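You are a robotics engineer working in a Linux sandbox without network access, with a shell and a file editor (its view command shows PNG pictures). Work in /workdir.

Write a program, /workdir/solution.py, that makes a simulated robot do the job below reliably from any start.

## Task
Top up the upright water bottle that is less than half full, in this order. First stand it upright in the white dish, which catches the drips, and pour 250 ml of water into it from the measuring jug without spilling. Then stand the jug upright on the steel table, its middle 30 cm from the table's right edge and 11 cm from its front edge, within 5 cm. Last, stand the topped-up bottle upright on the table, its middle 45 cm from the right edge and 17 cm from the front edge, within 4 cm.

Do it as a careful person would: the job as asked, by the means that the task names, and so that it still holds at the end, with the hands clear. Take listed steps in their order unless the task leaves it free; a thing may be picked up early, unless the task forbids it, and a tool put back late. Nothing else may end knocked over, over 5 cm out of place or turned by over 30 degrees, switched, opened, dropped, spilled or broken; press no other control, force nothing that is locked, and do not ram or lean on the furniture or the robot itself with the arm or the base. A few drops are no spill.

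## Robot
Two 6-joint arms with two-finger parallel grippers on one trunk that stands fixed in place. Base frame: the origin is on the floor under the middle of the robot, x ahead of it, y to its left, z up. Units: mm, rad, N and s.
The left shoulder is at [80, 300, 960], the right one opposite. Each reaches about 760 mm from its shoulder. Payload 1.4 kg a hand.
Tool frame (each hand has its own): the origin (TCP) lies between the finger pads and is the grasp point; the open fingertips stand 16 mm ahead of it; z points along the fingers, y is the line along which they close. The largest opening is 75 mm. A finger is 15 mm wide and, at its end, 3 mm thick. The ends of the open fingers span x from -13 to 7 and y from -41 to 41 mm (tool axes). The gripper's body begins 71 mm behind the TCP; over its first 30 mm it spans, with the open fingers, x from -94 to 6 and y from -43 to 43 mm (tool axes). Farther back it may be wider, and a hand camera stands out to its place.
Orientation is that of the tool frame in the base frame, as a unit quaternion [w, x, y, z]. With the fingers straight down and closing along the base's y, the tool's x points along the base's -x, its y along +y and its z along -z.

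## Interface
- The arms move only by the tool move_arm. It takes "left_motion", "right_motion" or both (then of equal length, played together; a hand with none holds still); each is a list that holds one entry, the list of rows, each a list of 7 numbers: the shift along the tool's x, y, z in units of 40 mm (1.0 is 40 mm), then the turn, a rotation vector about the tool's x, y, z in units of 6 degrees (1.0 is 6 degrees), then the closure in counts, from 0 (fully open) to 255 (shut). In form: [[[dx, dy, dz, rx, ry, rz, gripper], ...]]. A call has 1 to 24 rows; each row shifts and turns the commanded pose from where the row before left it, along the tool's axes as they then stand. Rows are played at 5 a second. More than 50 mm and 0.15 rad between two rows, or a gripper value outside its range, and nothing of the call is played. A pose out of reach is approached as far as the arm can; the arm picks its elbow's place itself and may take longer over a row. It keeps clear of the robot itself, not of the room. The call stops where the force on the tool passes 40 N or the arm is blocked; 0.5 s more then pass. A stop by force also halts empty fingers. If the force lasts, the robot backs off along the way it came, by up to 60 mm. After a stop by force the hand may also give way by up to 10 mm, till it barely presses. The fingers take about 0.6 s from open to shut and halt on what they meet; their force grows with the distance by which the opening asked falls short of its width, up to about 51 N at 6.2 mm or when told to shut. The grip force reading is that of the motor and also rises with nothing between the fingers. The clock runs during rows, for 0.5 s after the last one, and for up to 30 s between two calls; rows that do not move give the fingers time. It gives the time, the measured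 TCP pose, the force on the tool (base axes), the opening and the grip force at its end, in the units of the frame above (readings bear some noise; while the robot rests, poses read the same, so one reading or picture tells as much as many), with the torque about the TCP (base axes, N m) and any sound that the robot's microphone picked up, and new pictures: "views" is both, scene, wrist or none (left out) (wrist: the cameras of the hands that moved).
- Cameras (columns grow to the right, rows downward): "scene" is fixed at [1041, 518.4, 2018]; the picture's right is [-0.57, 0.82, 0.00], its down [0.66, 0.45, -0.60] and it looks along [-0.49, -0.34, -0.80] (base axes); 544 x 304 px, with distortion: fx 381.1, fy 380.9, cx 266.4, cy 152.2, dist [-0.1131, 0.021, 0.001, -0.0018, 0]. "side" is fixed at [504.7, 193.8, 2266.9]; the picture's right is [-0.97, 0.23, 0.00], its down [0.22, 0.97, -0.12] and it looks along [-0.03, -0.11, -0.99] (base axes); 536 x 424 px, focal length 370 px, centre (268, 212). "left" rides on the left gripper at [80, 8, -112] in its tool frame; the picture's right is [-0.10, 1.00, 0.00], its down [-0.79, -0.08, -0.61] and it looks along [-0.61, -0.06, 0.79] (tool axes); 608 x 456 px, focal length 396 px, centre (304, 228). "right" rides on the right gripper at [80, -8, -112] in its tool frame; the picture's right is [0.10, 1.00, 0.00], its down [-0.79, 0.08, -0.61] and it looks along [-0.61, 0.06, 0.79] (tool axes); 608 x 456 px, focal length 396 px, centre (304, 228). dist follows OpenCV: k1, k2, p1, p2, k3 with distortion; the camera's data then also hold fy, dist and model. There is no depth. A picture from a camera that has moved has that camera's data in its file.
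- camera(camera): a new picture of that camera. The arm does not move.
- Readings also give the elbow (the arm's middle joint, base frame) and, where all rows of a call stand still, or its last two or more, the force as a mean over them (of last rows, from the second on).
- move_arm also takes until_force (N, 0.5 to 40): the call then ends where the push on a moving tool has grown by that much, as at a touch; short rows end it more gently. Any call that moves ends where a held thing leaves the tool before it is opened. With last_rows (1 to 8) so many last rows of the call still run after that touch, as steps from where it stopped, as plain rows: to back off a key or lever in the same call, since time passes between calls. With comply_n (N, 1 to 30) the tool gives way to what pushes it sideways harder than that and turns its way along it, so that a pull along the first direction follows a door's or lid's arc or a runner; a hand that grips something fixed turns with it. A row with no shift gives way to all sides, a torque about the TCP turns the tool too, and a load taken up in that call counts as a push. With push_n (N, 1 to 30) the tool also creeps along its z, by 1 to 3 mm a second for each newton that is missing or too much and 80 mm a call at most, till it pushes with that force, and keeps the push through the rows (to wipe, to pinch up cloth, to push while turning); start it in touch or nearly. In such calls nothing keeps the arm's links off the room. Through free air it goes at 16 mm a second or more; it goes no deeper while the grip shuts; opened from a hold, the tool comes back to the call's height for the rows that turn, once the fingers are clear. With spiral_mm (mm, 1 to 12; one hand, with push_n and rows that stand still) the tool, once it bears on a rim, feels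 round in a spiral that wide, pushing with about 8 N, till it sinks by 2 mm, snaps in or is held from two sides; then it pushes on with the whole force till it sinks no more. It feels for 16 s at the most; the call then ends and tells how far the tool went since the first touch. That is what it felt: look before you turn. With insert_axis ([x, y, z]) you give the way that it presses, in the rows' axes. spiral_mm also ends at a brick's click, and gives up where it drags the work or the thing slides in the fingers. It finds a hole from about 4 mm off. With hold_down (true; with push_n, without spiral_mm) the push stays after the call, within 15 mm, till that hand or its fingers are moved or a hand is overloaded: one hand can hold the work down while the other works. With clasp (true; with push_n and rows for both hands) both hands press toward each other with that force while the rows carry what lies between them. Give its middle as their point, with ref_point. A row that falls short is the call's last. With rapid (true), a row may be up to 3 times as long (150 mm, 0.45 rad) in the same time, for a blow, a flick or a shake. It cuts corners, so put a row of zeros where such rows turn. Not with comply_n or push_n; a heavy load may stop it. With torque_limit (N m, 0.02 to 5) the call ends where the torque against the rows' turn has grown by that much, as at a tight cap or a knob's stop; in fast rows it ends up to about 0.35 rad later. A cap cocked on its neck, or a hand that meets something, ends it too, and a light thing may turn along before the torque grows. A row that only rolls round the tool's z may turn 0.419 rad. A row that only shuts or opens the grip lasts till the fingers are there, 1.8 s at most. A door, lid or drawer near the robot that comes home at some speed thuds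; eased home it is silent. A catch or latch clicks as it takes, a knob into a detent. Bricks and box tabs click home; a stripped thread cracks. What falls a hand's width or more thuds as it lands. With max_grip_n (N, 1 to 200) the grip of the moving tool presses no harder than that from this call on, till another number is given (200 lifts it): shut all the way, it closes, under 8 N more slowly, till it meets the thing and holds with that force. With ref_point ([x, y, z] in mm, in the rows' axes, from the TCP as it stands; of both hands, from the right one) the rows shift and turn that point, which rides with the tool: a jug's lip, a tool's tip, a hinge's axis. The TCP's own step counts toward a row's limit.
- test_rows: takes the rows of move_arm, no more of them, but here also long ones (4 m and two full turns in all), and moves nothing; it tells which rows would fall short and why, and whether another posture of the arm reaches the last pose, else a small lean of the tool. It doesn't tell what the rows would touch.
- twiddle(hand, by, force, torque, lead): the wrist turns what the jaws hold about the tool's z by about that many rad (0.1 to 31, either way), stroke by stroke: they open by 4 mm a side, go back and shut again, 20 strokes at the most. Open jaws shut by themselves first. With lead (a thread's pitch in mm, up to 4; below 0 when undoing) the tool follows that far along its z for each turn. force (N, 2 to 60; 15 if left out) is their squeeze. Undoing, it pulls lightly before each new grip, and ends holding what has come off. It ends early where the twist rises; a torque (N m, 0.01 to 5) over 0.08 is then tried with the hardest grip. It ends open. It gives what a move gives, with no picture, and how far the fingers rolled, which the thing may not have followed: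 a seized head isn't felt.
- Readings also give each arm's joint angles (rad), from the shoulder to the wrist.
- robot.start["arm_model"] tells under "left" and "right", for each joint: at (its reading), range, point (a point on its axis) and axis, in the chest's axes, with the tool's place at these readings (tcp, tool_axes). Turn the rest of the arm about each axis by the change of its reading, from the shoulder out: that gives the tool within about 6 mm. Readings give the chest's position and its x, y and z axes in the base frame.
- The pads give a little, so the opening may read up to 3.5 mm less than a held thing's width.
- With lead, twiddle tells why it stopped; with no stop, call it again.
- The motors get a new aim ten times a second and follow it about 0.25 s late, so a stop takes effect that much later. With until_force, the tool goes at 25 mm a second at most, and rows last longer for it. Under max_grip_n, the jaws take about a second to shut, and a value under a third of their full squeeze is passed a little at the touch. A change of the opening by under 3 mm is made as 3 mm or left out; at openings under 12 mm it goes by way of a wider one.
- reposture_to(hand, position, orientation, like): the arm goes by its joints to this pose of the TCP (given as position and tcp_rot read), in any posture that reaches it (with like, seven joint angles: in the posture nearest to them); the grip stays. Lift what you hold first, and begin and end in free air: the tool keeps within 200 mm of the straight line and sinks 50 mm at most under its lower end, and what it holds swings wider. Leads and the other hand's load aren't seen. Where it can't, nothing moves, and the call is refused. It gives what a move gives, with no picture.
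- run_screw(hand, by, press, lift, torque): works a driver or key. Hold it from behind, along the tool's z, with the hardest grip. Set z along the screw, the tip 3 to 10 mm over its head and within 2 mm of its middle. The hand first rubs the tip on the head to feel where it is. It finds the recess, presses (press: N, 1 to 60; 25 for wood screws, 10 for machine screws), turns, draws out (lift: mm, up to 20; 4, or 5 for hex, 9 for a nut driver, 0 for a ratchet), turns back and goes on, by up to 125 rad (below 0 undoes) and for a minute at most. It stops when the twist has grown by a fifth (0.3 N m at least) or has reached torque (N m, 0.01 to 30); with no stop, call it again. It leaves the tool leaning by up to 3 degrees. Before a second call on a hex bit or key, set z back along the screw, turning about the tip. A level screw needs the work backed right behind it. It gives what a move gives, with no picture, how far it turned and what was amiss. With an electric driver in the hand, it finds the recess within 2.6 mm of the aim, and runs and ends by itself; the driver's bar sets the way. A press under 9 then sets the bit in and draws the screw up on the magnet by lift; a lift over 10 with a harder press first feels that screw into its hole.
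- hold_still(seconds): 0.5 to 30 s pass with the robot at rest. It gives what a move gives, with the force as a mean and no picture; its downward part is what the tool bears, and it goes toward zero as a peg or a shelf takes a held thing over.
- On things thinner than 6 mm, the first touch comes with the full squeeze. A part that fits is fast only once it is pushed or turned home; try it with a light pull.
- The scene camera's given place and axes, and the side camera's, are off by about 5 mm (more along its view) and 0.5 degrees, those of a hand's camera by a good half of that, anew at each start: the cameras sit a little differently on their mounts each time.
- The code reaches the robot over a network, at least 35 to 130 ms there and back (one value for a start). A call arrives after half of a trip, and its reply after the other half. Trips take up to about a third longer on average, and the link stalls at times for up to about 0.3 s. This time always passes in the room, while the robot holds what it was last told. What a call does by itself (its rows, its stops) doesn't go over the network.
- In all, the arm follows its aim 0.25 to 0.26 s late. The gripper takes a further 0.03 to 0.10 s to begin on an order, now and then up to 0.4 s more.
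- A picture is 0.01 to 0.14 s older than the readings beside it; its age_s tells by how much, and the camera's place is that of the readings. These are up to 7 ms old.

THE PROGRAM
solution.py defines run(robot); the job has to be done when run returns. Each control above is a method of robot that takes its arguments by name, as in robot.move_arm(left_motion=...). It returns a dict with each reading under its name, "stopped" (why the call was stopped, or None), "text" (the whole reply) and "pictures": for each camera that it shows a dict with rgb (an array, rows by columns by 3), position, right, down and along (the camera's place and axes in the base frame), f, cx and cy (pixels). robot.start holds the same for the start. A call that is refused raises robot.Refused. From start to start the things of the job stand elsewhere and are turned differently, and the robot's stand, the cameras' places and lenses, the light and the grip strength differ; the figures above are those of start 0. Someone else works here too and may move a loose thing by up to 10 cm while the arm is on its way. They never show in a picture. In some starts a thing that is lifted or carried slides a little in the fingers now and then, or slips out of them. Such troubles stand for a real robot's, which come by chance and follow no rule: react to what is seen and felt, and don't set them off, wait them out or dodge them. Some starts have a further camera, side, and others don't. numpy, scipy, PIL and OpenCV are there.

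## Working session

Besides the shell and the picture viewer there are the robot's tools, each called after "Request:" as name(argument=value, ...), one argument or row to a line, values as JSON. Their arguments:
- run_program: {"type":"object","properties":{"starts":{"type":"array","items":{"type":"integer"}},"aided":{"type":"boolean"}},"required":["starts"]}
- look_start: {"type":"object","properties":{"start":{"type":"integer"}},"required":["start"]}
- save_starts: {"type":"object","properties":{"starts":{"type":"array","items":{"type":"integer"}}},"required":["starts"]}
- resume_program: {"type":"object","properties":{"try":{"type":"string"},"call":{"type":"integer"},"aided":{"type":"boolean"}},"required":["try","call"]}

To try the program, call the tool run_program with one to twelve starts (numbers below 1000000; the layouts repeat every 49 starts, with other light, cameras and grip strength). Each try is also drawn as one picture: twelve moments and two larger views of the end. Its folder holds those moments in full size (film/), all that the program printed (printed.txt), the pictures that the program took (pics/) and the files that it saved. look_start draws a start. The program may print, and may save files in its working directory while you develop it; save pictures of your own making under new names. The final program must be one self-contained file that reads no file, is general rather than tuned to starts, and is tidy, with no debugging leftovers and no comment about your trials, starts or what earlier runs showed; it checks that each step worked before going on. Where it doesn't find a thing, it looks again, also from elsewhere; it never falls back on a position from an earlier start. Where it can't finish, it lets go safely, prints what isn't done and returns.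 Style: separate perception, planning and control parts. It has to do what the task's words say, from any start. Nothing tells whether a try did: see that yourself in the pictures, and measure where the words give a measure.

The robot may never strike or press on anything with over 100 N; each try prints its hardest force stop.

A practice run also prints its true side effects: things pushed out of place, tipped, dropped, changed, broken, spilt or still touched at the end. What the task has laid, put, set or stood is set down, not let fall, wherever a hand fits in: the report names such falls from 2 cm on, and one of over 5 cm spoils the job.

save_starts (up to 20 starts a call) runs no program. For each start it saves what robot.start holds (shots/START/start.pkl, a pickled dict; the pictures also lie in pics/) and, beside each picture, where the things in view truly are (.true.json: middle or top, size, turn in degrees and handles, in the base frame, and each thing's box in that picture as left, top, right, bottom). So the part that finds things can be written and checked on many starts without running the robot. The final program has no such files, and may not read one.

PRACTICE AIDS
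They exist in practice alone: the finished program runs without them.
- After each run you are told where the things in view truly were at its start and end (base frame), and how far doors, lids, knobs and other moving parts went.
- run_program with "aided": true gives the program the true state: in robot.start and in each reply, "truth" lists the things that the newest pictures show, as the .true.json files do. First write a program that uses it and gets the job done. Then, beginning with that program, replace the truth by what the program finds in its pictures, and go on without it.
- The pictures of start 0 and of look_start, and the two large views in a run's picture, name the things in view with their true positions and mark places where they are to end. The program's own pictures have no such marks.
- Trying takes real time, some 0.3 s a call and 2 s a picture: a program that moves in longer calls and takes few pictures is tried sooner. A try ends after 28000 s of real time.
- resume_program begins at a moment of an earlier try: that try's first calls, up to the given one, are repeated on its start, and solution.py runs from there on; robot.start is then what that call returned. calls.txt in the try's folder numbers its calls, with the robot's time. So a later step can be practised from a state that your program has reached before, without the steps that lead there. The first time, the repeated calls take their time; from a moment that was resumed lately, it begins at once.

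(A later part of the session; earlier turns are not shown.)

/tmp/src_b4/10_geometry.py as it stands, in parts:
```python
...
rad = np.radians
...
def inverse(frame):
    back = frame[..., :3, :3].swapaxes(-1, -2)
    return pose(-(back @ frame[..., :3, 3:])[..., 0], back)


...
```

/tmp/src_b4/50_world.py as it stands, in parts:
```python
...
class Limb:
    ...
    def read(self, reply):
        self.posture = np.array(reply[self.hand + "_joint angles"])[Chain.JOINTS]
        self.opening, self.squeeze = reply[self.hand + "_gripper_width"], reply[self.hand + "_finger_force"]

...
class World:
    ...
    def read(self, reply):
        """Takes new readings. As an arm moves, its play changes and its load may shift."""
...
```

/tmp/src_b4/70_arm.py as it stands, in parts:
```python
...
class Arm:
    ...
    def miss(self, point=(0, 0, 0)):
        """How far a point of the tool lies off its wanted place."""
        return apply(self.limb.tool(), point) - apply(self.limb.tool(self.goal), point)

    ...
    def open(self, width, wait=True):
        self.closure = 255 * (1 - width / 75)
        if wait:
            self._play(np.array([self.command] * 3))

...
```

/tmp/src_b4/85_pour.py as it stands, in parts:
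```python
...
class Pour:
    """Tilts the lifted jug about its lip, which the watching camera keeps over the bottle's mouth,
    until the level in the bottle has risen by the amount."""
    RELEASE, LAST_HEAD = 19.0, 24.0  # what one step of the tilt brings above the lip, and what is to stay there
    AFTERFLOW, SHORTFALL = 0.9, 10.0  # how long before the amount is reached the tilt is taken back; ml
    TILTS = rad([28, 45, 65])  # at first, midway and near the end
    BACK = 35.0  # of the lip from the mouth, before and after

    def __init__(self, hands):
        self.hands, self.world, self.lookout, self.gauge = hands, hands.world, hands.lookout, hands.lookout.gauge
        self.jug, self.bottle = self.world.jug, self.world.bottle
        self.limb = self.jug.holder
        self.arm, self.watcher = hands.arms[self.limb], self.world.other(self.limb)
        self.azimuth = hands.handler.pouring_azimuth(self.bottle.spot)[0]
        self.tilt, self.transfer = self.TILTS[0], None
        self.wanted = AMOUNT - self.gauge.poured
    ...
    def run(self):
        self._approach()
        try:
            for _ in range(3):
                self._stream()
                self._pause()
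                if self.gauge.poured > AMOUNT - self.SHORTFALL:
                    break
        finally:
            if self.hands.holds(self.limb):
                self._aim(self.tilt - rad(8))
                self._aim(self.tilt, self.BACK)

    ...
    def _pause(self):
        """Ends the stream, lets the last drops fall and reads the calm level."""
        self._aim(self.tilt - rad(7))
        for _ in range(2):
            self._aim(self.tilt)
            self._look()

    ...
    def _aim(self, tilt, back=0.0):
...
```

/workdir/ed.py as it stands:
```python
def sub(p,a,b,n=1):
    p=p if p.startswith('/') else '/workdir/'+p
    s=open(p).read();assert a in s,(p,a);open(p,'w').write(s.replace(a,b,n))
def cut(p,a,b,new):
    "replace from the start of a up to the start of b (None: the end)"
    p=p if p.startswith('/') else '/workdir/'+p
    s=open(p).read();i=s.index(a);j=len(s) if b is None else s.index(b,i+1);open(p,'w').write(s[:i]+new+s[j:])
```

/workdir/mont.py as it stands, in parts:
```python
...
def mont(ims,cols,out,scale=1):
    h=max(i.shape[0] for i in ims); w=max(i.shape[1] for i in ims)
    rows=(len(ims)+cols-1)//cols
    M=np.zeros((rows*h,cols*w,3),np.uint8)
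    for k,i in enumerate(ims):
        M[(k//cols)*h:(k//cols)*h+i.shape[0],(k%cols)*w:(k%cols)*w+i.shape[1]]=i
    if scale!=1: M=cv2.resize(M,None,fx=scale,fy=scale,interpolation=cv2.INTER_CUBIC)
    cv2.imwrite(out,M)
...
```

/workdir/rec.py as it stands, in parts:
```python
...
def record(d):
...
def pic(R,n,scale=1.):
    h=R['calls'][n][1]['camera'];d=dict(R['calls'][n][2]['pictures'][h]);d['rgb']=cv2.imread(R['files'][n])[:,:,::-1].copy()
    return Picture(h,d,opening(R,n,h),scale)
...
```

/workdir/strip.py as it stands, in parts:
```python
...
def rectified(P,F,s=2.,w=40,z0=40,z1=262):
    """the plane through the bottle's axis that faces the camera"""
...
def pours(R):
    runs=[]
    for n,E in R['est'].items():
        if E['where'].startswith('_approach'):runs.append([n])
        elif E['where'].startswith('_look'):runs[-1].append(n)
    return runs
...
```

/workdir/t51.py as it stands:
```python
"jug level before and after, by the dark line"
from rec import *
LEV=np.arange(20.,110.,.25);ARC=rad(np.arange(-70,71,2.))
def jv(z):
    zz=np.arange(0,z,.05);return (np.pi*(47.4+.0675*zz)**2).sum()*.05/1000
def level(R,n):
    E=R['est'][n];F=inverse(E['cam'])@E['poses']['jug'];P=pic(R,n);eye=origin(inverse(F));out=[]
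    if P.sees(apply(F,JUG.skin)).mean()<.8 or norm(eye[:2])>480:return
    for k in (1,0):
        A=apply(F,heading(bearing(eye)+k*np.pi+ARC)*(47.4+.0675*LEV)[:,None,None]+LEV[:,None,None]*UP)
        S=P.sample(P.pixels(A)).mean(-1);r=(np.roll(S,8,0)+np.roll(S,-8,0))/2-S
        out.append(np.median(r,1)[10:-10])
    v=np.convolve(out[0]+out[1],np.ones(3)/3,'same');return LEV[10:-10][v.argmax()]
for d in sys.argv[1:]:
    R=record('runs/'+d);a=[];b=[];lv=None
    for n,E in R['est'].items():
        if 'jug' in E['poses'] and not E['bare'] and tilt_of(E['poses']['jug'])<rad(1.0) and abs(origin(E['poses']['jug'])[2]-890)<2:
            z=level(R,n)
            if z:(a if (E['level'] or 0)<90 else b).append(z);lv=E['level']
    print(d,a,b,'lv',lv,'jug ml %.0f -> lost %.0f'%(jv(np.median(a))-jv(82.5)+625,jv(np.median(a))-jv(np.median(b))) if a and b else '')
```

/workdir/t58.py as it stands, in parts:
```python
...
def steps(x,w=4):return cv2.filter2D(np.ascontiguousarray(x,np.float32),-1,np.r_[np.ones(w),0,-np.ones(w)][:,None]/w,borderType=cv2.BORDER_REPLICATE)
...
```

Request:
run_program(
  starts=[49,51,52,53,56,57,59,61],
  aided=true,
)

```text
start 49: the program ran to its end; ended at 226 s after 220 calls; force stops 0; side effects: none; picture: runs/021_start49/film.png
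truly, at the start (base frame, mm): part-filled water bottle middle [591.0, 125.0, 1007.0], turned 85.0 degrees; dish top [535.0, 1.0, 894.0], turned -100.0 degrees; measuring jug middle [563.0, -279.0, 962.0], turned 113.0 degrees; filling table apron top [535.0, 120.0, 890.0], turned -90.0 degrees; white plastic dish middle [535.0, 1.0, 910.0], turned -100.0 degrees
truly, at the end (base frame, mm): part-filled water bottle middle [606.0, -74.0, 1007.0], turned 51.0 degrees; dish top [535.0, 1.0, 894.0], turned -100.0 degrees; measuring jug middle [536.0, -229.0, 962.0], turned -79.0 degrees; filling table apron top [535.0, 120.0, 890.0], turned -90.0 degrees; white plastic dish middle [535.0, 1.0, 910.0], turned -100.0 degrees; pump switch middle [584.0, -519.0, 1179.0], turned to -0.0 degrees (shut 0.0, open 90.0); plastic bottle middle [795.0, 75.0, 963.0], turned -107.0 degrees; plastic bottle middle [846.0, 11.0, 922.0], turned -109.0 degrees; plastic bottle middle [856.0, -44.0, 957.0], turned 100.0 degrees; plastic bottle middle [876.0, -167.0, 900.0], turned -105.0 degrees; plastic bottle middle [880.0, 215.0, 1032.0], turned -97.0 degrees; plastic bottle middle [930.0, 102.0, 1040.0], turned 64.0 degrees; plastic bottle middle [948.0, 84.0, 977.0], turned -117.0 degrees; bottle cap middle [846.0, -314.0, 847.0], turned -90.0 degrees
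truly, parts that move: pump switch turns from 0 (shut) to 90 (open) degrees: -0 at the start, -0 to -0 on the way, -0 at the end; right filling tap turns from 0 (shut) to 90 (open) degrees: 90 at the start, 90 to 90 on the way, 90 at the end
Done: poured 251 ml.
clock 226 real 2898

start 51: the program ran to its end; ended at 250 s after 242 calls; force stops 0; side effects: none; picture: runs/021_start51/film.png
truly, at the start (base frame, mm): part-filled water bottle middle [627.0, 134.0, 1007.0], turned 60.0 degrees; dish top [590.0, 6.0, 894.0], turned -96.0 degrees; measuring jug middle [744.0, -165.0, 962.0], turned 91.0 degrees; filling table apron top [635.0, 120.0, 890.0], turned -90.0 degrees; white plastic dish middle [590.0, 6.0, 910.0], turned -96.0 degrees
truly, at the end (base frame, mm): part-filled water bottle middle [699.0, -68.0, 1007.0], turned 37.0 degrees; dish top [590.0, 6.0, 894.0], turned -96.0 degrees; measuring jug middle [635.0, -227.0, 962.0], turned -81.0 degrees; filling table apron top [635.0, 120.0, 890.0], turned -90.0 degrees; white plastic dish middle [590.0, 6.0, 910.0], turned -96.0 degrees; pump switch middle [684.0, -519.0, 1179.0], turned to -0.0 degrees (shut 0.0, open 90.0); plastic bottle middle [895.0, 75.0, 963.0], turned -107.0 degrees; plastic bottle middle [946.0, 11.0, 922.0], turned -109.0 degrees; plastic bottle middle [956.0, -44.0, 957.0], turned 100.0 degrees; plastic bottle middle [976.0, -167.0, 900.0], turned -105.0 degrees; bottle cap middle [946.0, -314.0, 847.0], turned -90.0 degrees; water bottle middle [963.0, -442.0, 957.0], turned -8.0 degrees; bottle cap middle [945.0, -278.0, 847.0], turned -90.0 degrees
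truly, parts that move: pump switch turns from 0 (shut) to 90 (open) degrees: -0 at the start, -0 to -0 on the way, -0 at the end
Done: poured 250 ml.
clock 249 real 3186

start 52: the program ran to its end; ended at 294 s after 271 calls; force stops 0; side effects: none; picture: runs/021_start52/film.png
truly, at the start (base frame, mm): part-filled water bottle middle [663.0, 129.0, 1007.0], turned 106.0 degrees; dish top [615.0, 2.0, 894.0], turned -12.0 degrees; measuring jug middle [626.0, -191.0, 962.0], turned 77.0 degrees; filling table apron top [635.0, 120.0, 890.0], turned -90.0 degrees; white plastic dish middle [615.0, 2.0, 910.0], turned -12.0 degrees
truly, at the end (base frame, mm): part-filled water bottle middle [690.0, -72.0, 1007.0], turned 74.0 degrees; dish top [586.0, -9.0, 894.0], turned -15.0 degrees; measuring jug middle [629.0, -227.0, 962.0], turned -80.0 degrees; filling table apron top [635.0, 120.0, 890.0], turned -90.0 degrees; white plastic dish middle [586.0, -9.0, 910.0], turned -15.0 degrees; pump switch middle [684.0, -519.0, 1179.0], turned to -0.0 degrees (shut 0.0, open 90.0); plastic bottle middle [895.0, 75.0, 963.0], turned -107.0 degrees; plastic bottle middle [946.0, 11.0, 922.0], turned -109.0 degrees
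truly, parts that move: pump switch turns from 0 (shut) to 90 (open) degrees: -0 at the start, -0 to -0 on the way, -0 at the end
Done: poured 252 ml.
clock 294 real 3480

start 53: the program ran to its end; ended at 282 s after 250 calls; force stops 0; side effects: none; picture: runs/021_start53/film.png
truly, at the start (base frame, mm): part-filled water bottle middle [583.0, 86.0, 1007.0], turned -54.0 degrees; dish top [527.0, -60.0, 894.0], turned -99.0 degrees; measuring jug middle [697.0, -314.0, 962.0], turned -56.0 degrees; filling table apron top [585.0, 70.0, 890.0], turned -90.0 degrees; white plastic dish middle [527.0, -60.0, 910.0], turned -99.0 degrees
truly, at the end (base frame, mm): part-filled water bottle middle [651.0, -121.0, 1007.0], turned 9.0 degrees; dish top [527.0, -60.0, 894.0], turned -99.0 degrees; measuring jug middle [584.0, -282.0, 962.0], turned -87.0 degrees; filling table apron top [585.0, 70.0, 890.0], turned -90.0 degrees; white plastic dish middle [527.0, -60.0, 910.0], turned -99.0 degrees; pump switch middle [634.0, -569.0, 1179.0], turned to -0.0 degrees (shut 0.0, open 90.0); plastic bottle middle [845.0, 25.0, 963.0], turned -107.0 degrees; plastic bottle middle [896.0, -39.0, 922.0], turned -109.0 degrees; plastic bottle middle [906.0, -94.0, 957.0], turned 100.0 degrees; plastic bottle middle [926.0, -217.0, 900.0], turned -105.0 degrees; bottle cap middle [896.0, -364.0, 847.0], turned -90.0 degrees; bottle cap middle [895.0, -328.0, 847.0], turned -90.0 degrees
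truly, parts that move: pump switch turns from 0 (shut) to 90 (open) degrees: -0 at the start, -0 to -0 on the way, -0 at the end
Setback: the left arm stopped: stopped in row 4 (left hand): the held thing left the tool; the commanded pose is now the measured one
Setback: the right arm stopped: stopped (right hand): the held thing left the tool; the commanded pose is now the measured one
Done: poured 252 ml.
clock 282 real 3540

start 56: the program ran to its end; ended at 338 s after 304 calls; force stops 0; side effects: none; picture: runs/021_start56/film.png
truly, at the start (base frame, mm): part-filled water bottle middle [599.0, 185.0, 1007.0], turned -118.0 degrees; dish top [565.0, 55.0, 894.0], turned 80.0 degrees; measuring jug middle [569.0, -140.0, 962.0], turned -115.0 degrees; filling table apron top [585.0, 170.0, 890.0], turned -90.0 degrees; white plastic dish middle [565.0, 55.0, 910.0], turned 80.0 degrees; sediment filter bowl middle [664.0, -577.0, 756.0], turned -90.0 degrees; pump switch middle [634.0, -469.0, 1179.0], turned to -0.0 degrees (shut 0.0, open 90.0)
truly, at the end (base frame, mm): part-filled water bottle middle [651.0, -29.0, 1007.0], turned -136.0 degrees; dish top [555.0, 53.0, 894.0], turned 72.0 degrees; measuring jug middle [583.0, -180.0, 962.0], turned -75.0 degrees; filling table apron top [585.0, 170.0, 890.0], turned -90.0 degrees; white plastic dish middle [555.0, 53.0, 910.0], turned 72.0 degrees; pump switch middle [634.0, -469.0, 1179.0], turned to -0.0 degrees (shut 0.0, open 90.0); plastic bottle middle [845.0, 125.0, 963.0], turned -107.0 degrees; plastic bottle middle [896.0, 61.0, 922.0], turned -109.0 degrees; plastic bottle middle [906.0, 6.0, 957.0], turned 100.0 degrees; water bottle middle [913.0,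 -392.0, 957.0], turned -8.0 degrees; plastic bottle middle [930.0, 265.0, 1032.0], turned -97.0 degrees; water bottle middle [916.0, -459.0, 1007.0], turned 145.0 degrees; plastic bottle middle [926.0, -117.0, 900.0], turned -105.0 degrees; bottle cap middle [896.0, -264.0, 847.0], turned -90.0 degrees; bottle cap middle [895.0, -228.0, 847.0], turned -90.0 degrees
truly, parts that move: pump switch turns from 0 (shut) to 90 (open) degrees: -0 at the start, -0 to -0 on the way, -0 at the end; left filling tap turns from 0 (shut) to 90 (open) degrees: 0 at the start, 0 to 0 on the way, 0 at the end; right filling tap turns from 0 (shut) to 90 (open) degrees: 90 at the start, 90 to 90 on the way, 90 at the end
Setback: the left arm stopped: stopped in row 5 (left hand): the held thing left the tool; the commanded pose is now the measured one
Setback: the left arm stopped: stopped in row 5 (left hand): the held thing left the tool; the commanded pose is now the measured one
Done: poured 247 ml.
clock 338 real 3621

start 57: the program ran to its end; ended at 280 s after 253 calls; force stops 0; side effects: none; picture: runs/021_start57/film.png
truly, at the start (base frame, mm): part-filled water bottle middle [582.0, 133.0, 1007.0], turned -69.0 degrees; dish top [545.0, 10.0, 894.0], turned -90.0 degrees; measuring jug middle [668.0, -172.0, 962.0], turned 109.0 degrees; filling table apron top [585.0, 120.0, 890.0], turned -90.0 degrees; white plastic dish middle [545.0, 10.0, 910.0], turned -90.0 degrees; sediment filter bowl middle [664.0, -627.0, 756.0], turned -90.0 degrees
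truly, at the end (base frame, mm): part-filled water bottle middle [651.0, -71.0, 1007.0], turned -91.0 degrees; dish top [545.0, 10.0, 894.0], turned -90.0 degrees; measuring jug middle [583.0, -230.0, 962.0], turned -81.0 degrees; filling table apron top [585.0, 120.0, 890.0], turned -90.0 degrees; white plastic dish middle [545.0, 10.0, 910.0], turned -90.0 degrees; plastic bottle middle [845.0, 75.0, 963.0], turned -107.0 degrees; plastic bottle middle [896.0, 11.0, 922.0], turned -109.0 degrees; water bottle middle [913.0, -442.0, 957.0], turned -8.0 degrees; plastic bottle middle [906.0, -44.0, 957.0], turned 100.0 degrees; bottle cap middle [896.0, -314.0, 847.0], turned -90.0 degrees; plastic bottle middle [930.0, 215.0, 1032.0], turned -97.0 degrees; bottle cap middle [895.0, -278.0, 847.0], turned -90.0 degrees
truly, parts that move: pump switch turns from 0 (shut) to 90 (open) degrees: -0 at the start, -0 to -0 on the way, -0 at the end; right filling tap turns from 0 (shut) to 90 (open) degrees: 90 at the start, 90 to 90 on the way, 90 at the end
Done: poured 257 ml.
clock 279 real 3434

start 59: the program ran to its end; ended at 228 s after 212 calls; force stops 0; side effects: none; picture: runs/021_start59/film.png
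truly, at the start (base frame, mm): part-filled water bottle middle [554.0, 124.0, 1007.0], turned -1.0 degrees; dish top [479.0, 2.0, 894.0], turned 99.0 degrees; measuring jug middle [507.0, -207.0, 962.0], turned -52.0 degrees; filling table apron top [535.0, 120.0, 890.0], turned -90.0 degrees; white plastic dish middle [479.0, 2.0, 910.0], turned 99.0 degrees
truly, at the end (base frame, mm): part-filled water bottle middle [598.0, -68.0, 1007.0], turned -29.0 degrees; dish top [479.0, 2.0, 894.0], turned 99.0 degrees; measuring jug middle [536.0, -227.0, 962.0], turned -80.0 degrees; filling table apron top [535.0, 120.0, 890.0], turned -90.0 degrees; white plastic dish middle [479.0, 2.0, 910.0], turned 99.0 degrees; pump switch middle [584.0, -519.0, 1179.0], turned to -0.0 degrees (shut 0.0, open 90.0); plastic bottle middle [795.0, 75.0, 963.0], turned -107.0 degrees; plastic bottle middle [846.0, 11.0, 922.0], turned -109.0 degrees
truly, parts that move: pump switch turns from 0 (shut) to 90 (open) degrees: -0 at the start, -0 to -0 on the way, -0 at the end; right filling tap turns from 0 (shut) to 90 (open) degrees: 90 at the start, 90 to 90 on the way, 90 at the end
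Done: poured 251 ml.
clock 228 real 2883

start 61: the program ran to its end; ended at 265 s after 260 calls; force stops 0; side effects: none; picture: runs/021_start61/film.png
truly, at the start (base frame, mm): part-filled water bottle middle [565.0, 139.0, 1007.0], turned 143.0 degrees; dish top [566.0, -15.0, 894.0], turned -54.0 degrees; measuring jug middle [493.0, -302.0, 962.0], turned -65.0 degrees; filling table apron top [535.0, 120.0, 890.0], turned -90.0 degrees; sediment filter bowl middle [614.0, -627.0, 756.0], turned -90.0 degrees; pump switch middle [584.0, -519.0, 1179.0], turned to -0.0 degrees (shut 0.0, open 90.0); white plastic dish middle [566.0, -15.0, 910.0], turned -54.0 degrees
truly, at the end (base frame, mm): part-filled water bottle middle [601.0, -82.0, 1007.0], turned 111.0 degrees; dish top [560.0, 17.0, 894.0], turned -59.0 degrees; measuring jug middle [533.0, -230.0, 962.0], turned -79.0 degrees; filling table apron top [535.0, 120.0, 890.0], turned -90.0 degrees; white plastic dish middle [560.0, 17.0, 910.0], turned -59.0 degrees; pump switch middle [584.0, -519.0, 1179.0], turned to -0.0 degrees (shut 0.0, open 90.0); plastic bottle middle [795.0, 75.0, 963.0], turned -107.0 degrees; plastic bottle middle [846.0, 11.0, 922.0], turned -109.0 degrees; plastic bottle middle [856.0, -44.0, 957.0], turned 100.0 degrees; plastic bottle middle [880.0, 215.0, 1032.0], turned -97.0 degrees; plastic bottle middle [930.0, 102.0, 1040.0], turned 64.0 degrees; plastic bottle middle [876.0, -167.0, 900.0], turned -105.0 degrees; plastic bottle middle [948.0, 84.0, 977.0], turned -117.0 degrees; plastic bottle middle [961.0, 40.0, 929.0], turned 77.0 degrees; plastic bottle middle [899.0, 175.0, 983.0], turned 79.0 degrees; plastic bottle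 middle [921.0, 248.0, 986.0], turned 78.0 degrees
truly, parts that move: pump switch turns from 0 (shut) to 90 (open) degrees: -0 at the start, -0 to -0 on the way, -0 at the end; right filling tap turns from 0 (shut) to 90 (open) degrees: 90 at the start, 90 to 90 on the way, 90 at the end
Done: poured 249 ml.
clock 265 real 3072
```

```bash
cd /workdir; export OMP_NUM_THREADS=1 OPENBLAS_NUM_THREADS=1; R=$(cd runs; ls -d 021_*); timeout 400 python3 t51.py $R | sed 's/np.float64//g' | cut -c1-220; for d in $R; do echo $d $(grep "POUR tilt" runs/$d/log.txt | sed 's/.*water \([0-9]*\) poured \([0-9]*\) flow \([0-9.]*\).*/\2/' | tail -22 | tr '\n' ' ') W $(grep "POUR tilt" runs/$d/log.txt | tail -1 | sed 's/.*tilt \([^ ]*\).*water \([0-9]*\).*/\2/'); done; cat t57.py; timeout 100 python3 t57.py $R
```

```text
021_start49 [(77.25), (78.5), (78.75), (78.25), (79.25), (78.75)] [(47.5), (49.75), (27.0), (94.25), (45.25), (46.5), (47.5)] lv 170.72998899972086 jug ml 591 -> lost 261
021_start51 [(78.0), (79.25), (79.0), (79.5), (79.25), (78.25), (79.25), (79.5), (79.5)] [(48.5), (50.5), (50.75), (41.75), (47.0), (48.25), (48.25)] lv 170.25381107730823 jug ml 596 -> lost 260
021_start52 [(77.25), (79.5), (79.0), (79.5), (79.25), (79.25), (79.0), (79.0), (78.5), (78.5)] [(47.25), (51.5), (51.0), (52.25), (47.25), (47.0), (47.0)] lv 169.9397862039718 jug ml 594 -> lost 266
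021_start53 [(77.25), (78.75), (79.0), (78.5), (78.25), (78.0)] [(48.0), (47.75)] lv 168.97808937991678 jug ml 589 -> lost 256
021_start56 [(78.5), (79.0), (78.25), (78.25)] [(47.25), (47.5)] lv 167.15302735996724 jug ml 589 -> lost 260
021_start57 [(77.75), (78.25), (78.5), (78.75), (79.0), (79.5), (78.75), (78.5), (78.75)] [(47.25), (47.25)] lv 171.84208110814802 jug ml 592 -> lost 264
021_start59 [(74.5), (79.75), (78.5), (80.75)] [(48.0), (46.75), (46.25), (61.5), (45.5), (46.75), (48.0)] lv 169.6760593029257 jug ml 596 -> lost 272
021_start61 [(77.0), (79.5), (79.5)] [(47.5), (46.75)] lv 169.18587162565197 jug ml 599 -> lost 271
021_start49 11 11 0 0 3 0 28 39 53 69 92 109 134 150 170 187 204 224 236 245 249 251 W 550
021_start51 18 7 9 14 12 23 34 47 72 86 102 117 133 150 168 185 204 219 236 244 248 250 W 546
021_start52 0 0 3 6 15 21 34 48 60 95 103 121 139 158 173 191 211 231 241 252 252 252 W 544
021_start53 3 3 9 16 24 33 51 65 80 88 108 124 141 162 177 195 210 228 240 250 252 252 W 548
021_start56 0 0 4 9 12 22 35 48 62 82 97 113 131 144 166 185 204 221 232 247 247 247 W 534
021_start57 0 12 4 11 12 19 37 48 64 79 96 109 129 148 167 186 206 226 237 247 257 257 W 548
021_start59 0 0 6 9 19 27 40 54 67 84 100 116 134 153 173 193 211 228 240 249 249 251 W 532
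021_start61 0 0 0 3 6 19 34 46 58 75 91 109 128 145 168 186 201 216 233 241 245 249 W 540
"the dish at the end"
from rec import *
ims=[]
for d in sys.argv[1:]:
    R=record('runs/'+d);n=max(R['est']);E=R['est'][n];P=pic(R,n);F=inverse(E['cam'])@E['poses']['dish']
    u,v=np.meshgrid(np.arange(-90,90,.4),np.arange(-90,90,.4));uv=P.pixels(apply(F,np.stack([u,v,4+0*u],-1).reshape(-1,3))).reshape(*u.shape,2).astype(np.float32)
    im=cv2.remap(P.rgb[:,:,::-1],uv,None,cv2.INTER_CUBIC).astype(np.float32);im=np.uint8(np.clip(im*.75+2.5*(im-cv2.GaussianBlur(im,(0,0),4)),0,255))
    cv2.putText(im,d,(2,16),0,.6,(0,0,255),2);ims.append(im)
mont(ims,4,'v/a.png',1)
```

View /workdir/v/a.png

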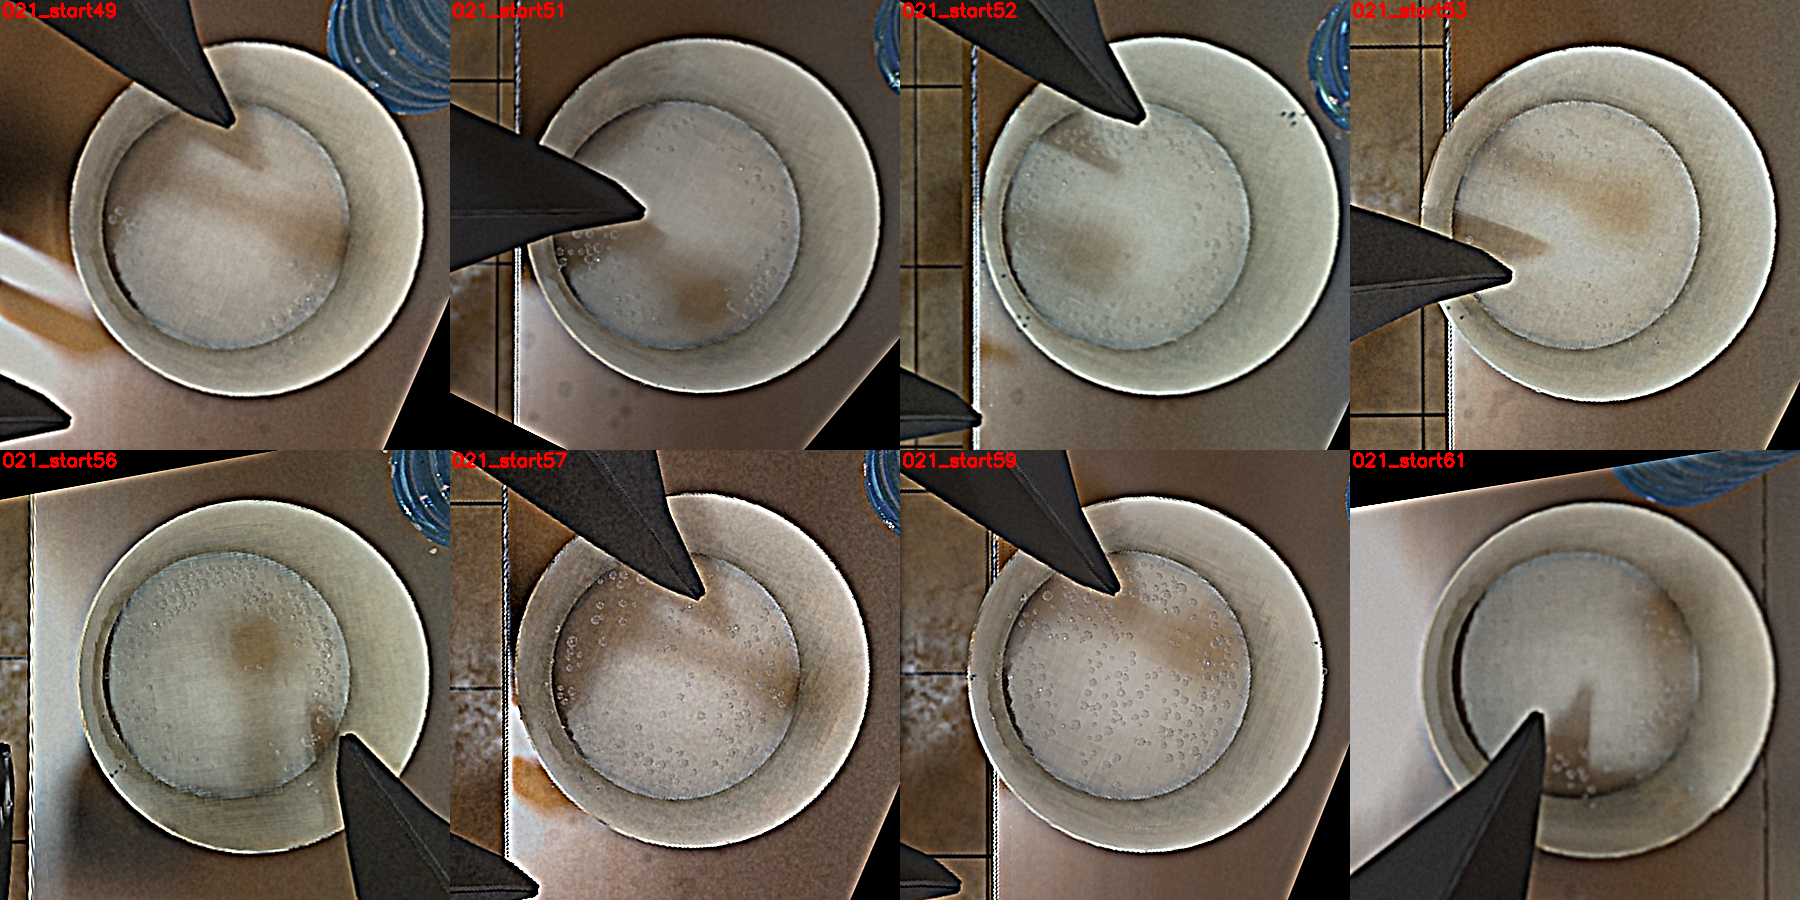

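```bash
cd /workdir; export OMP_NUM_THREADS=1 OPENBLAS_NUM_THREADS=1; cat t52.py; cat > t63.py <<'E'
"mouth zoom through the pour"
from strip import *
rows=[]
for d in sys.argv[1:]:
    R=record('runs/'+d);ns=pours(R)[0][1:];lv=np.array([R['est'][n]['level'] for n in ns]);k=np.argmax(lv>86)-4;ns=ns[k:]
    ns=ns[:-4:2][:9]+ns[-4:-1]
    for n in ns+[ns[-1]]*(12-len(ns)):
        P=pic(R,n);E=R['est'][n];F=inverse(E['cam'])@E['poses']['bottle'];im,to=rectified(P,F,3.,26,195,258)
        cv2.putText(im,f"{d[-2:]} {E['level']:.0f}",(2,im.shape[0]-6),0,.45,(0,255,255),1,cv2.LINE_AA);rows.append(im)
mont(rows,12,'v/a.png',1)
E
timeout 300 python3 t63.py $(cd runs; ls -d 021_*) && echo ok
```

```text
"zoom on the mouth during the stream"
from strip import *
ims=[]
for d in sys.argv[2:]:
    R=record('runs/'+d);ns=pours(R)[0];k=int(sys.argv[1])
    ns=[n for n in ns if R['est'][n]['level']>76];ns=[ns[i] for i in np.linspace(0,len(ns)-1,k).round().astype(int)]
    for n in ns:
        E=R['est'][n];F=inverse(E['cam'])@E['poses']['bottle'];im,to=rectified(pic(R,n),F,3.2,36,195,275)
        cv2.putText(im,f"{d[-7:]} {n} {np.degrees(tilt_of(E['poses']['jug'])):.0f}",(2,14),0,.45,(0,255,255),1,cv2.LINE_AA);ims.append(im)
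mont(ims,k,'v/a.png',1)
ok
```

View /workdir/v/a.png

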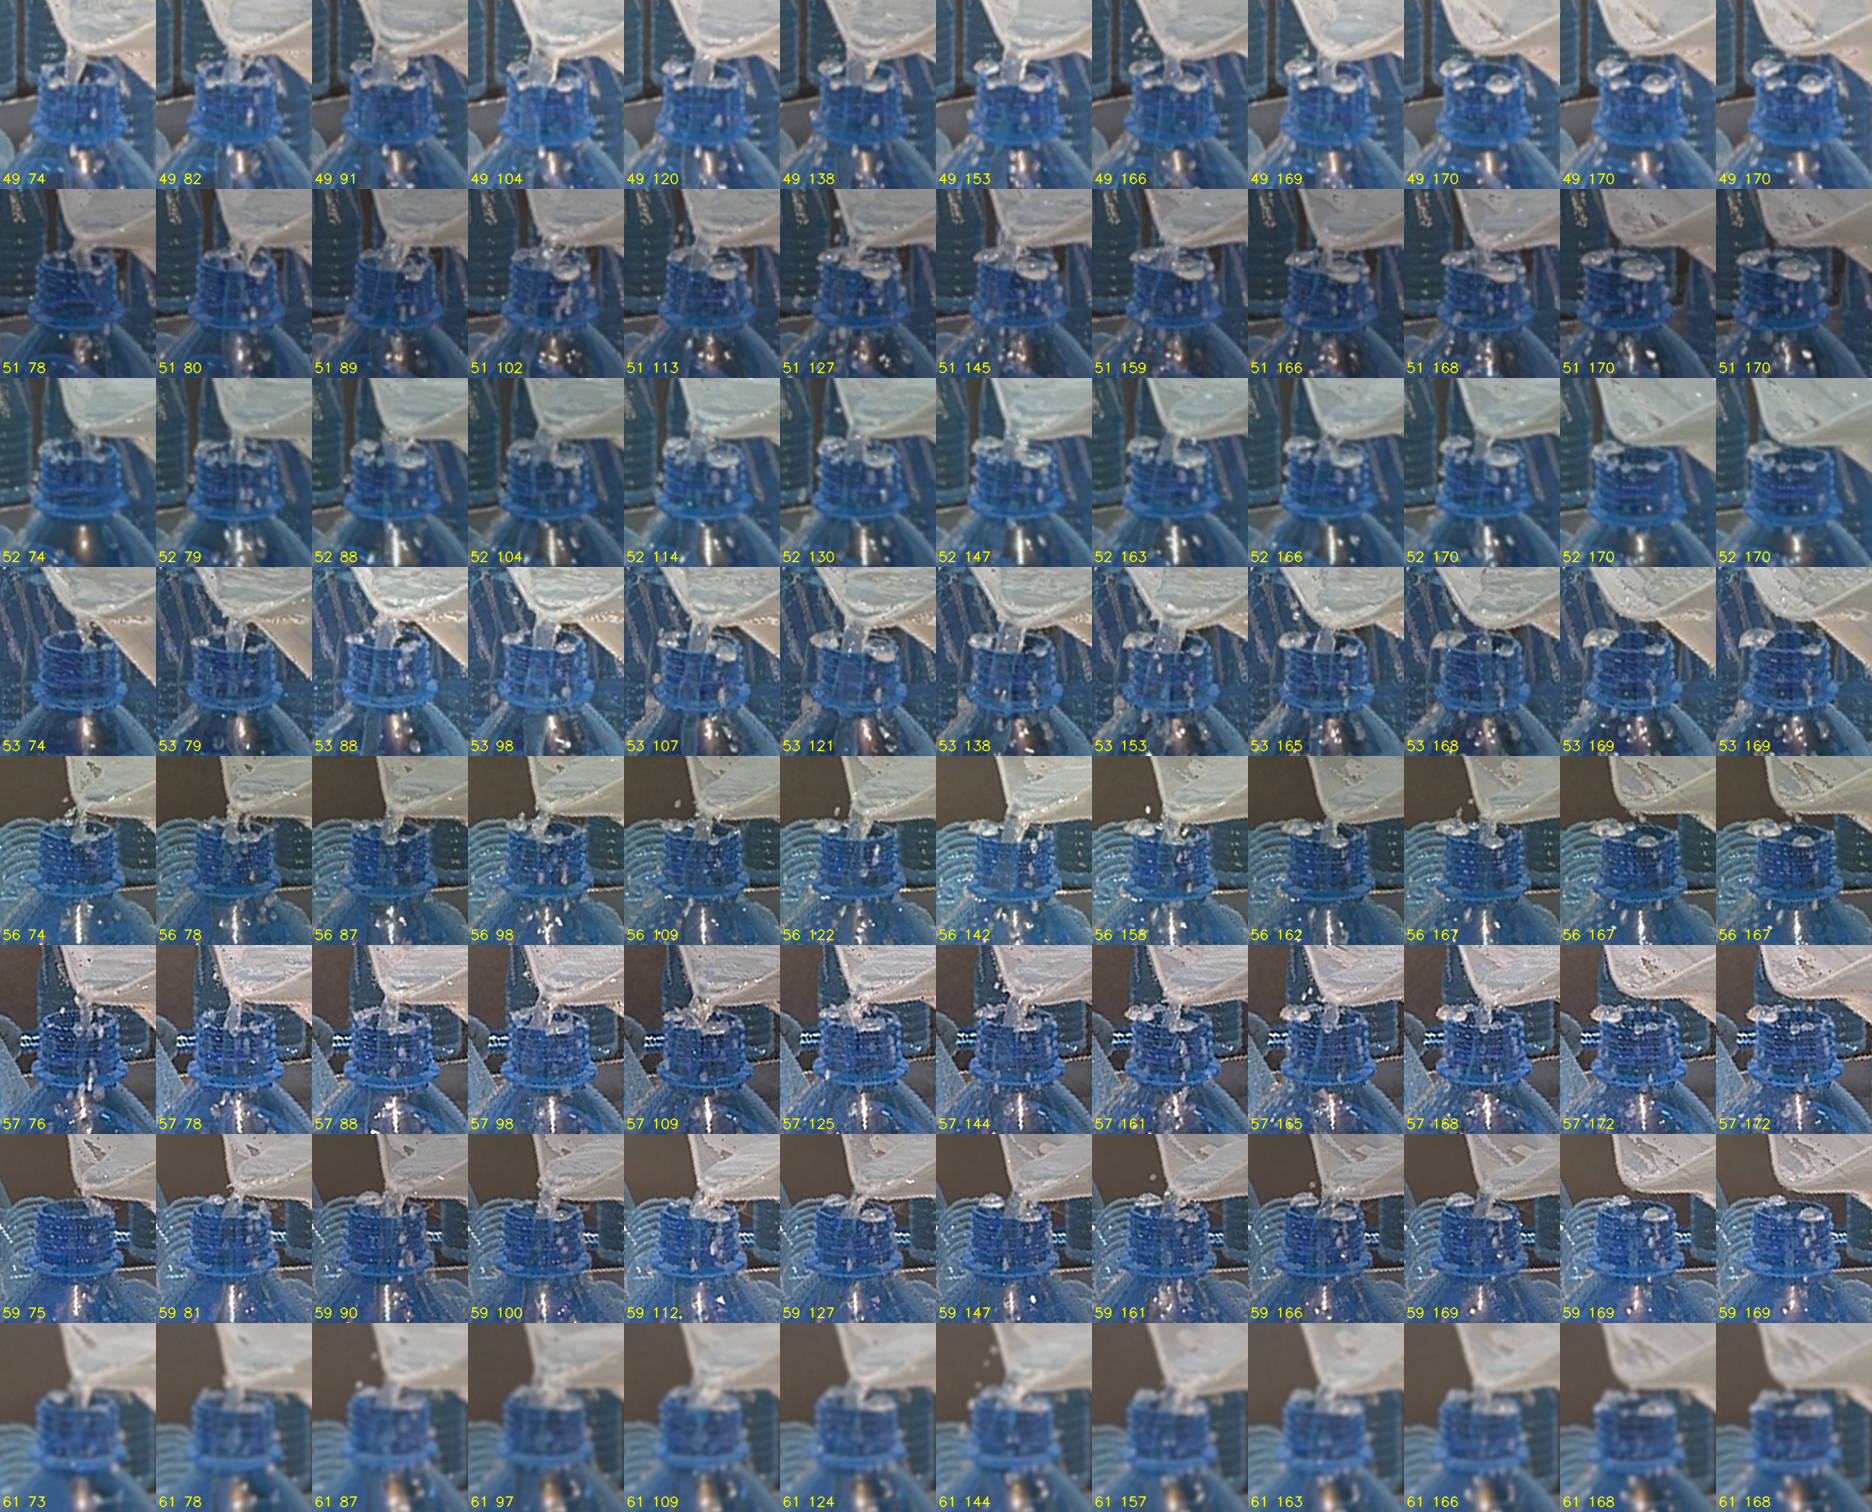

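```bash
cd /workdir; for d in runs/021_*; do echo $d $(grep "POUR tilt" $d/log.txt | tail -6 | sed 's/.*tilt \([^ ]*\).*lip/\1/' | tr '\n' ' '); done; cat t53.py; grep -v "   fit " runs/021_start52/log.txt | sed 's/ dq\[[^]]*\]//' | grep -A14 "_PAUSE" | cut -c1-200
```

```text
runs/021_start49 58.5/58.3 [-3.4 0.2 7.3] 58.7/58.4 [-3.7 -0.1 7.5] 58.7/58.8 [-2.9 0.2 7.7] 58.7/58.8 [-3.9 -0.3 7.6] 51.7/51.5 [-1.8 -5. 9.2] 51.7/51.5 [-2.8 -5.2 8.5]
runs/021_start51 58.5/58.5 [-3.5 -0.9 8.1] 58.7/58.5 [-3.2 -0.9 8. ] 58.7/58.6 [-3.4 -1.4 7. ] 58.7/58.6 [-3.5 -1.3 7.6] 51.7/51.5 [-0. -5.1 9.1] 51.7/51.5 [-2.2 -1.6 8.7]
runs/021_start52 58.5/58.5 [-4.1 0.4 7. ] 58.7/58.6 [-4.1 0. 7.2] 58.7/58.7 [-4.4 -0.3 6.8] 58.7/58.8 [-3.9 -1. 7.3] 51.7/51.4 [-0. -6.2 5.5] 51.7/51.4 [-0.6 -5. 4.8]
runs/021_start53 58.5/58.3 [-3.5 -0.4 6.5] 58.6/58.4 [-3.4 -0.2 6.8] 58.6/58.7 [-3.4 -0.6 6.7] 58.6/58.7 [-2.9 -0.4 6.4] 51.6/51.8 [-1.4 -3.6 9.6] 51.6/51.4 [-2.7 -3.3 9.9]
runs/021_start56 58.5/58.4 [-3.7 0.4 5.4] 59.1/59.0 [-3.9 -0.1 5.4] 59.1/59.0 [-4. -0.2 5.5] 59.1/59.1 [-4.2 -0.2 4.7] 52.1/52.0 [-0.5 -5. 8.8] 52.1/51.9 [-1.7 -4.3 9.3]
runs/021_start57 58.5/58.5 [-4. 0.6 7.5] 58.9/58.6 [-4. 0.2 6.8] 58.9/59.1 [-4.3 0.4 6.9] 58.9/59.1 [-3.4 -0.2 7.2] 51.9/51.6 [-2.3 -6.8 9.8] 51.9/51.7 [-1.9 -5.9 8.8]
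runs/021_start59 58.5/58.7 [-4. 0.4 5. ] 59.1/58.8 [-3.5 0.9 5.6] 59.1/59.0 [-3.2 0.6 5.8] 59.1/59.1 [-3.7 0.6 6.4] 52.1/52.3 [-1.2 -4. 9.3] 52.1/52.1 [-0.8 -3.9 8.5]
runs/021_start61 58.5/58.4 [-3. 1.1 5.7] 59.0/59.1 [-3.8 0.8 4.3] 59.1/59.2 [-2.8 0.6 4.5] 59.1/59.2 [-2.7 -0.4 5.3] 52.1/51.9 [-0.5 -5.6 7.2] 52.1/52.0 [-1.3 -5.3 6.6]
"lip motion and command-minus-reading at the end of the stream"
from strip import *
for d in sys.argv[1:]:
    R=record('runs/'+d);ns=pours(R)[0];ch=World(R['start']).limbs['right'].chain
    last=[n for n in ns if '_stream' in R['est'][n]['where']][-1];E=R['est'][last]
    q=lambda n:np.array(R['calls'][n][2]['right_joint angles'])[Chain.JOINTS]
    T0=ch.forward(q(last-1))[0];J=inverse(T0)@E['poses']['jug'];az=yaw_of(E['poses']['jug']);m=apply(E['poses']['bottle'],BOTTLE.MOUTH)
    print(d,'q',np.degrees(q(last-1)).round())
    for n in list(range(last-7,last+11)):
        c=R['calls'][n]
        if c[0]!='reposture_to':continue
        F=ch.forward(q(n))[0]@J;cmd=np.array(c[1]['like'])[Chain.JOINTS]
        print('  ',n,'*' if n==last+1 else ' ','lip',(standing((0,0,0),-az)[:3,:3]@(apply(F,JUG.LIP)-m)).round(1),'tilt %.1f'%np.degrees(tilt_of(F)),'q',np.degrees(q(n)-q(last-1)).round(1),'cmd-q',np.degrees(cmd-q(n)).round(1))
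197  213.9  2608s _PAUSE
198  213.9  2644s   r rep move<lead<_aim<_pause miss[-1. 11. 12.] w9.6 g57.3 F[-2. -0. -4.] W4.8 lead43 
199  214.9  2674s   r rep move<lead<_aim<_pause miss[3. 4. 3.] w9.6 g56.6 F[6. 2. 0.] W4.8 lead43 
200  215.7  2691s   r rep move<lead<_aim<_pause miss[ 3.  3. -1.] w9.6 g57.4 F[ 6.  3. -0.] W4.8 lead42 
201  216.5  2696s    POUR tilt 51.7/51.4 dry 0 water 544 poured 252 flow 0.0 lip [-0.  -6.2  5.5]
201  216.5  2696s   pic l _look<look<_pause<g dish[593.  -8. 890.] err[ 7.  1. -0.] bottle[594. -10. 893.] err[11. -5. -1.] jug*[ 644. -157. 1096.] err[  9. -10. -13.] dyaw-1 tilt51/52 lv170
202  216.5  2715s   r rep move<lead<_aim<_pause miss[ 3.  3. -3.] w9.6 g56.9 F[7. 4. 0.] W4.8 lead42 
203  217.5  2723s    POUR tilt 51.7/51.4 dry 0 water 544 poured 252 flow 0.0 lip [-0.6 -5.   4.8]
203  217.5  2723s   pic l _look<look<_pause<g dish[593.  -8. 890.] err[ 7.  1. -0.] bottle[594. -10. 893.] err[12. -5. -2.] jug*[ 643. -158. 1095.] err[ 10. -10. -14.] dyaw-0 tilt51/52 lv170
204  217.5  2747s   r rep move<lead<_aim<run miss[-0. 10.  6.] w9.6 g56.9 F[9. 4. 1.] W4.8 lead45 
205  218.5  2769s   r rep move<lead<_aim<run miss[-0.  6. -6.] w9.6 g57.3 F[8. 4. 1.] W4.8 lead45 
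206  219.3  2789s   r rep move<lead<_aim<run miss[  1.   3. -13.] w9.6 g56.6 F[12.  4.  1.] W4.8 lead45 
207  220.2  2807s   r rep move<lead<_aim<run miss[ -4.  21. -31.] w9.6 g57.0 F[ -4.  -1. -11.] W4.8 lead53 
208  221.0  2829s   r rep move<lead<_aim<run miss[-2.  2. -5.] w9.6 g57.3 F[ 1.  2. -5.] W4.8 lead53 
208  221.9  2829s STAND_JUG
```

```bash
cd /workdir; cat > /tmp/e.py <<'E'
from ed import *
p='src/85_pour.py'
sub(p,"AFTERFLOW, SHORTFALL = 0.9, 10.0","AFTERFLOW, SHORTFALL = 1.1, 10.0")
sub(p,'''    BACK = 35.0  # of the lip from the mouth, before and after
''','''    BACK, EASED = 35.0, 4.0  # how far the lip is kept back before and after, and while the jug is righted
''')
sub(p,"self._aim(self.tilt - rad(8))","self._aim(self.tilt - rad(8), self.EASED)")
sub(p,'''        self._aim(self.tilt - rad(7))
        for _ in range(2):
            self._aim(self.tilt)
''','''        self._aim(self.tilt - rad(7), self.EASED)
        for _ in range(2):
            self._aim(self.tilt, self.EASED)
''')
E
python3 - < /tmp/e.py; cat > summ2.py <<'E'
import sys,re,glob
for d in sorted(glob.glob(f'runs/{sys.argv[1]}_*')):
    L=open(d+'/log.txt').read().split('\n');steps=[];low={};F=[];snd=[];where=''
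    for l in L:
        m=re.match(r'\s*(\d+)\s+([\d.]+)\s+\d+s ([A-Z_]+)(.*)',l)
        if m:steps.append(f'{m[3].lower()}@{float(m[2]):.0f}'+(m[4][:70] if m[3] in('RAISED','REFUSED') else ''))
        m=re.search(r'fit (\w+) ([\d.]+) sh([\d.]+) su([\d.]+)',l)
        if m:low.setdefault(m[1],[]).append((float(m[2]),float(m[4])))
        m=re.search(r'^\s*(\d+).* ([lr]) \S+ (\S+) miss.*F\[([^\]]*)\]',l)
        if m:F.append((round(sum(float(x)**2 for x in m[4].split())**.5),m[1],m[3][:40]))
        if 'sound' in l.lower() or 'thud' in l:snd.append(l[:16]+l[-70:])
    print(d,' '.join(steps));print('    fits',{k:(min(v)[0],sorted(v)[len(v)//2][0],max(x[1] for x in v)) for k,v in low.items()},'\n    F',sorted(F)[-2:],snd)
E
python3 summ2.py 021
```

```text
runs/021_start49 find_table@4 find_things@8 stand_bottle_in_dish@30 turn_jug@59 take_jug@88 pour@106 _stream@132 _pause@162 stand_jug@168 stand_bottle_on_table@183 free_hands@216 extra@216 end@226
    fits {'table': (0.27, 0.56, 3.6), 'jug': (0.21, 0.39, 2.5), 'dish': (0.49, 0.56, 3.4), 'bottle': (0.24, 0.34, 2.1)} 
    F [(17, '81', 'move<lead<carry<_approach'), (18, '138', 'move<lead<_aim<_stream')] []
runs/021_start51 find_table@4 find_things@8 stand_bottle_in_dish@30 turn_jug@60 turn_jug@85 take_jug@109 pour@128 _stream@149 _pause@179 stand_jug@185 stand_bottle_on_table@206 free_hands@241 extra@241 end@249
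    fits {'table': (0.27, 0.42, 1.9), 'jug': (0.15, 0.41, 2.4), 'dish': (0.46, 0.53, 1.6), 'bottle': (0.18, 0.38, 1.8)} 
    F [(21, '227', 'move<lead<carry<hover'), (22, '228', 'move<lead<carry<hover')] []
runs/021_start52 find_table@4 find_things@9 move_dish@30 stand_bottle_in_dish@57 turn_jug@88 turn_jug@116 take_jug@139 pour@158 _stream@179 _pause@214 stand_jug@222 stand_bottle_on_table@244 free_hands@284 extra@284 end@294
    fits {'table': (0.28, 0.48, 4.1), 'jug': (0.2, 0.39, 2.5), 'dish': (0.34, 0.49, 2.7), 'bottle': (0.19, 0.34, 2.1)} 
    F [(23, '148', 'move<lead<_aim<_stream'), (23, '160', 'move<lead<_aim<_stream')] []
runs/021_start53 find_table@4 find_things@9 stand_bottle_in_dish@31 raised@55 Setback('the left arm stopped: stopped in row 4 (left hand): the held free_hands@55 find_things@60 stand_bottle_in_dish@64 turn_jug@94 take_jug@122 pour@139 _stream@156 _pause@189 stand_jug@195 stand_bottle_on_table@211 raised@231 Setback('the right arm stopped: stopped (right hand): the held thing  free_hands@231 find_things@236 stand_bottle_on_table@240 free_hands@274 extra@274 end@282
    fits {'table': (0.27, 0.43, 2.1), 'jug': (0.19, 0.39, 3.2), 'dish': (0.42, 0.53, 1.1), 'bottle': (0.3, 0.41, 3.5)} 
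    F [(19, '235', 'move<lead<carry<hover'), (21, '237', 'settle<carry<hover<stand_bottle_on_table')] []
runs/021_start56 find_table@4 find_things@8 move_dish@29 stand_bottle_in_dish@61 raised@81 Setback('the left arm stopped: stopped in row 5 (left hand): the held free_hands@81 find_things@86 stand_bottle_in_dish@90 raised@108 Setback('the left arm stopped: stopped in row 5 (left hand): the held free_hands@108 find_things@113 stand_bottle_in_dish@118 take_jug@152 pour@178 _stream@218 _pause@254 stand_jug@261 stand_bottle_on_table@284 free_hands@329 extra@329 end@338
    fits {'table': (0.28, 0.43, 2.3), 'jug': (0.24, 0.42, 3.2), 'dish': (0.33, 0.46, 3.8), 'bottle': (0.27, 0.4, 3.0)} 
    F [(21, '138', 'move<lead<carry<_approach'), (21, '186', 'move<lead<_aim<_stream')] []
runs/021_start57 find_table@4 find_things@8 stand_bottle_in_dish@30 turn_jug@67 turn_jug@95 take_jug@118 pour@137 _stream@163 _pause@196 stand_jug@202 stand_bottle_on_table@227 free_hands@270 extra@270 end@279
    fits {'table': (0.26, 0.47, 2.7), 'jug': (0.24, 0.39, 3.4), 'dish': (0.28, 0.56, 1.8), 'bottle': (0.32, 0.38, 2.3)} 
    F [(19, '237', 'move<lead<carry<hover'), (20, '137', 'move<lead<_aim<_stream')] []
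runs/021_start59 find_table@4 find_things@8 stand_bottle_in_dish@29 take_jug@63 pour@84 _stream@106 _pause@144 stand_jug@152 stand_bottle_on_table@176 free_hands@219 extra@219 end@228
    fits {'table': (0.3, 0.54, 2.9), 'jug': (0.17, 0.39, 5.0), 'dish': (0.36, 0.57, 1.4), 'bottle': (0.3, 0.37, 1.7)} 
    F [(17, '119', 'move<lead<_aim<_stream'), (18, '121', 'move<lead<_aim<_stream')] []
runs/021_start61 find_table@4 find_things@9 move_dish@34 stand_bottle_in_dish@65 take_jug@99 pour@118 _stream@157 _pause@189 stand_jug@196 stand_bottle_on_table@218 free_hands@256 extra@256 end@265
    fits {'table': (0.27, 0.52, 2.9), 'dish': (0.33, 0.48, 2.4), 'jug': (0.21, 0.31, 3.2), 'bottle': (0.25, 0.33, 2.1)} 
    F [(17, '96', 'move<lead<carry<_approach'), (19, '99', 'move<lead<carry<_approach')] []
```

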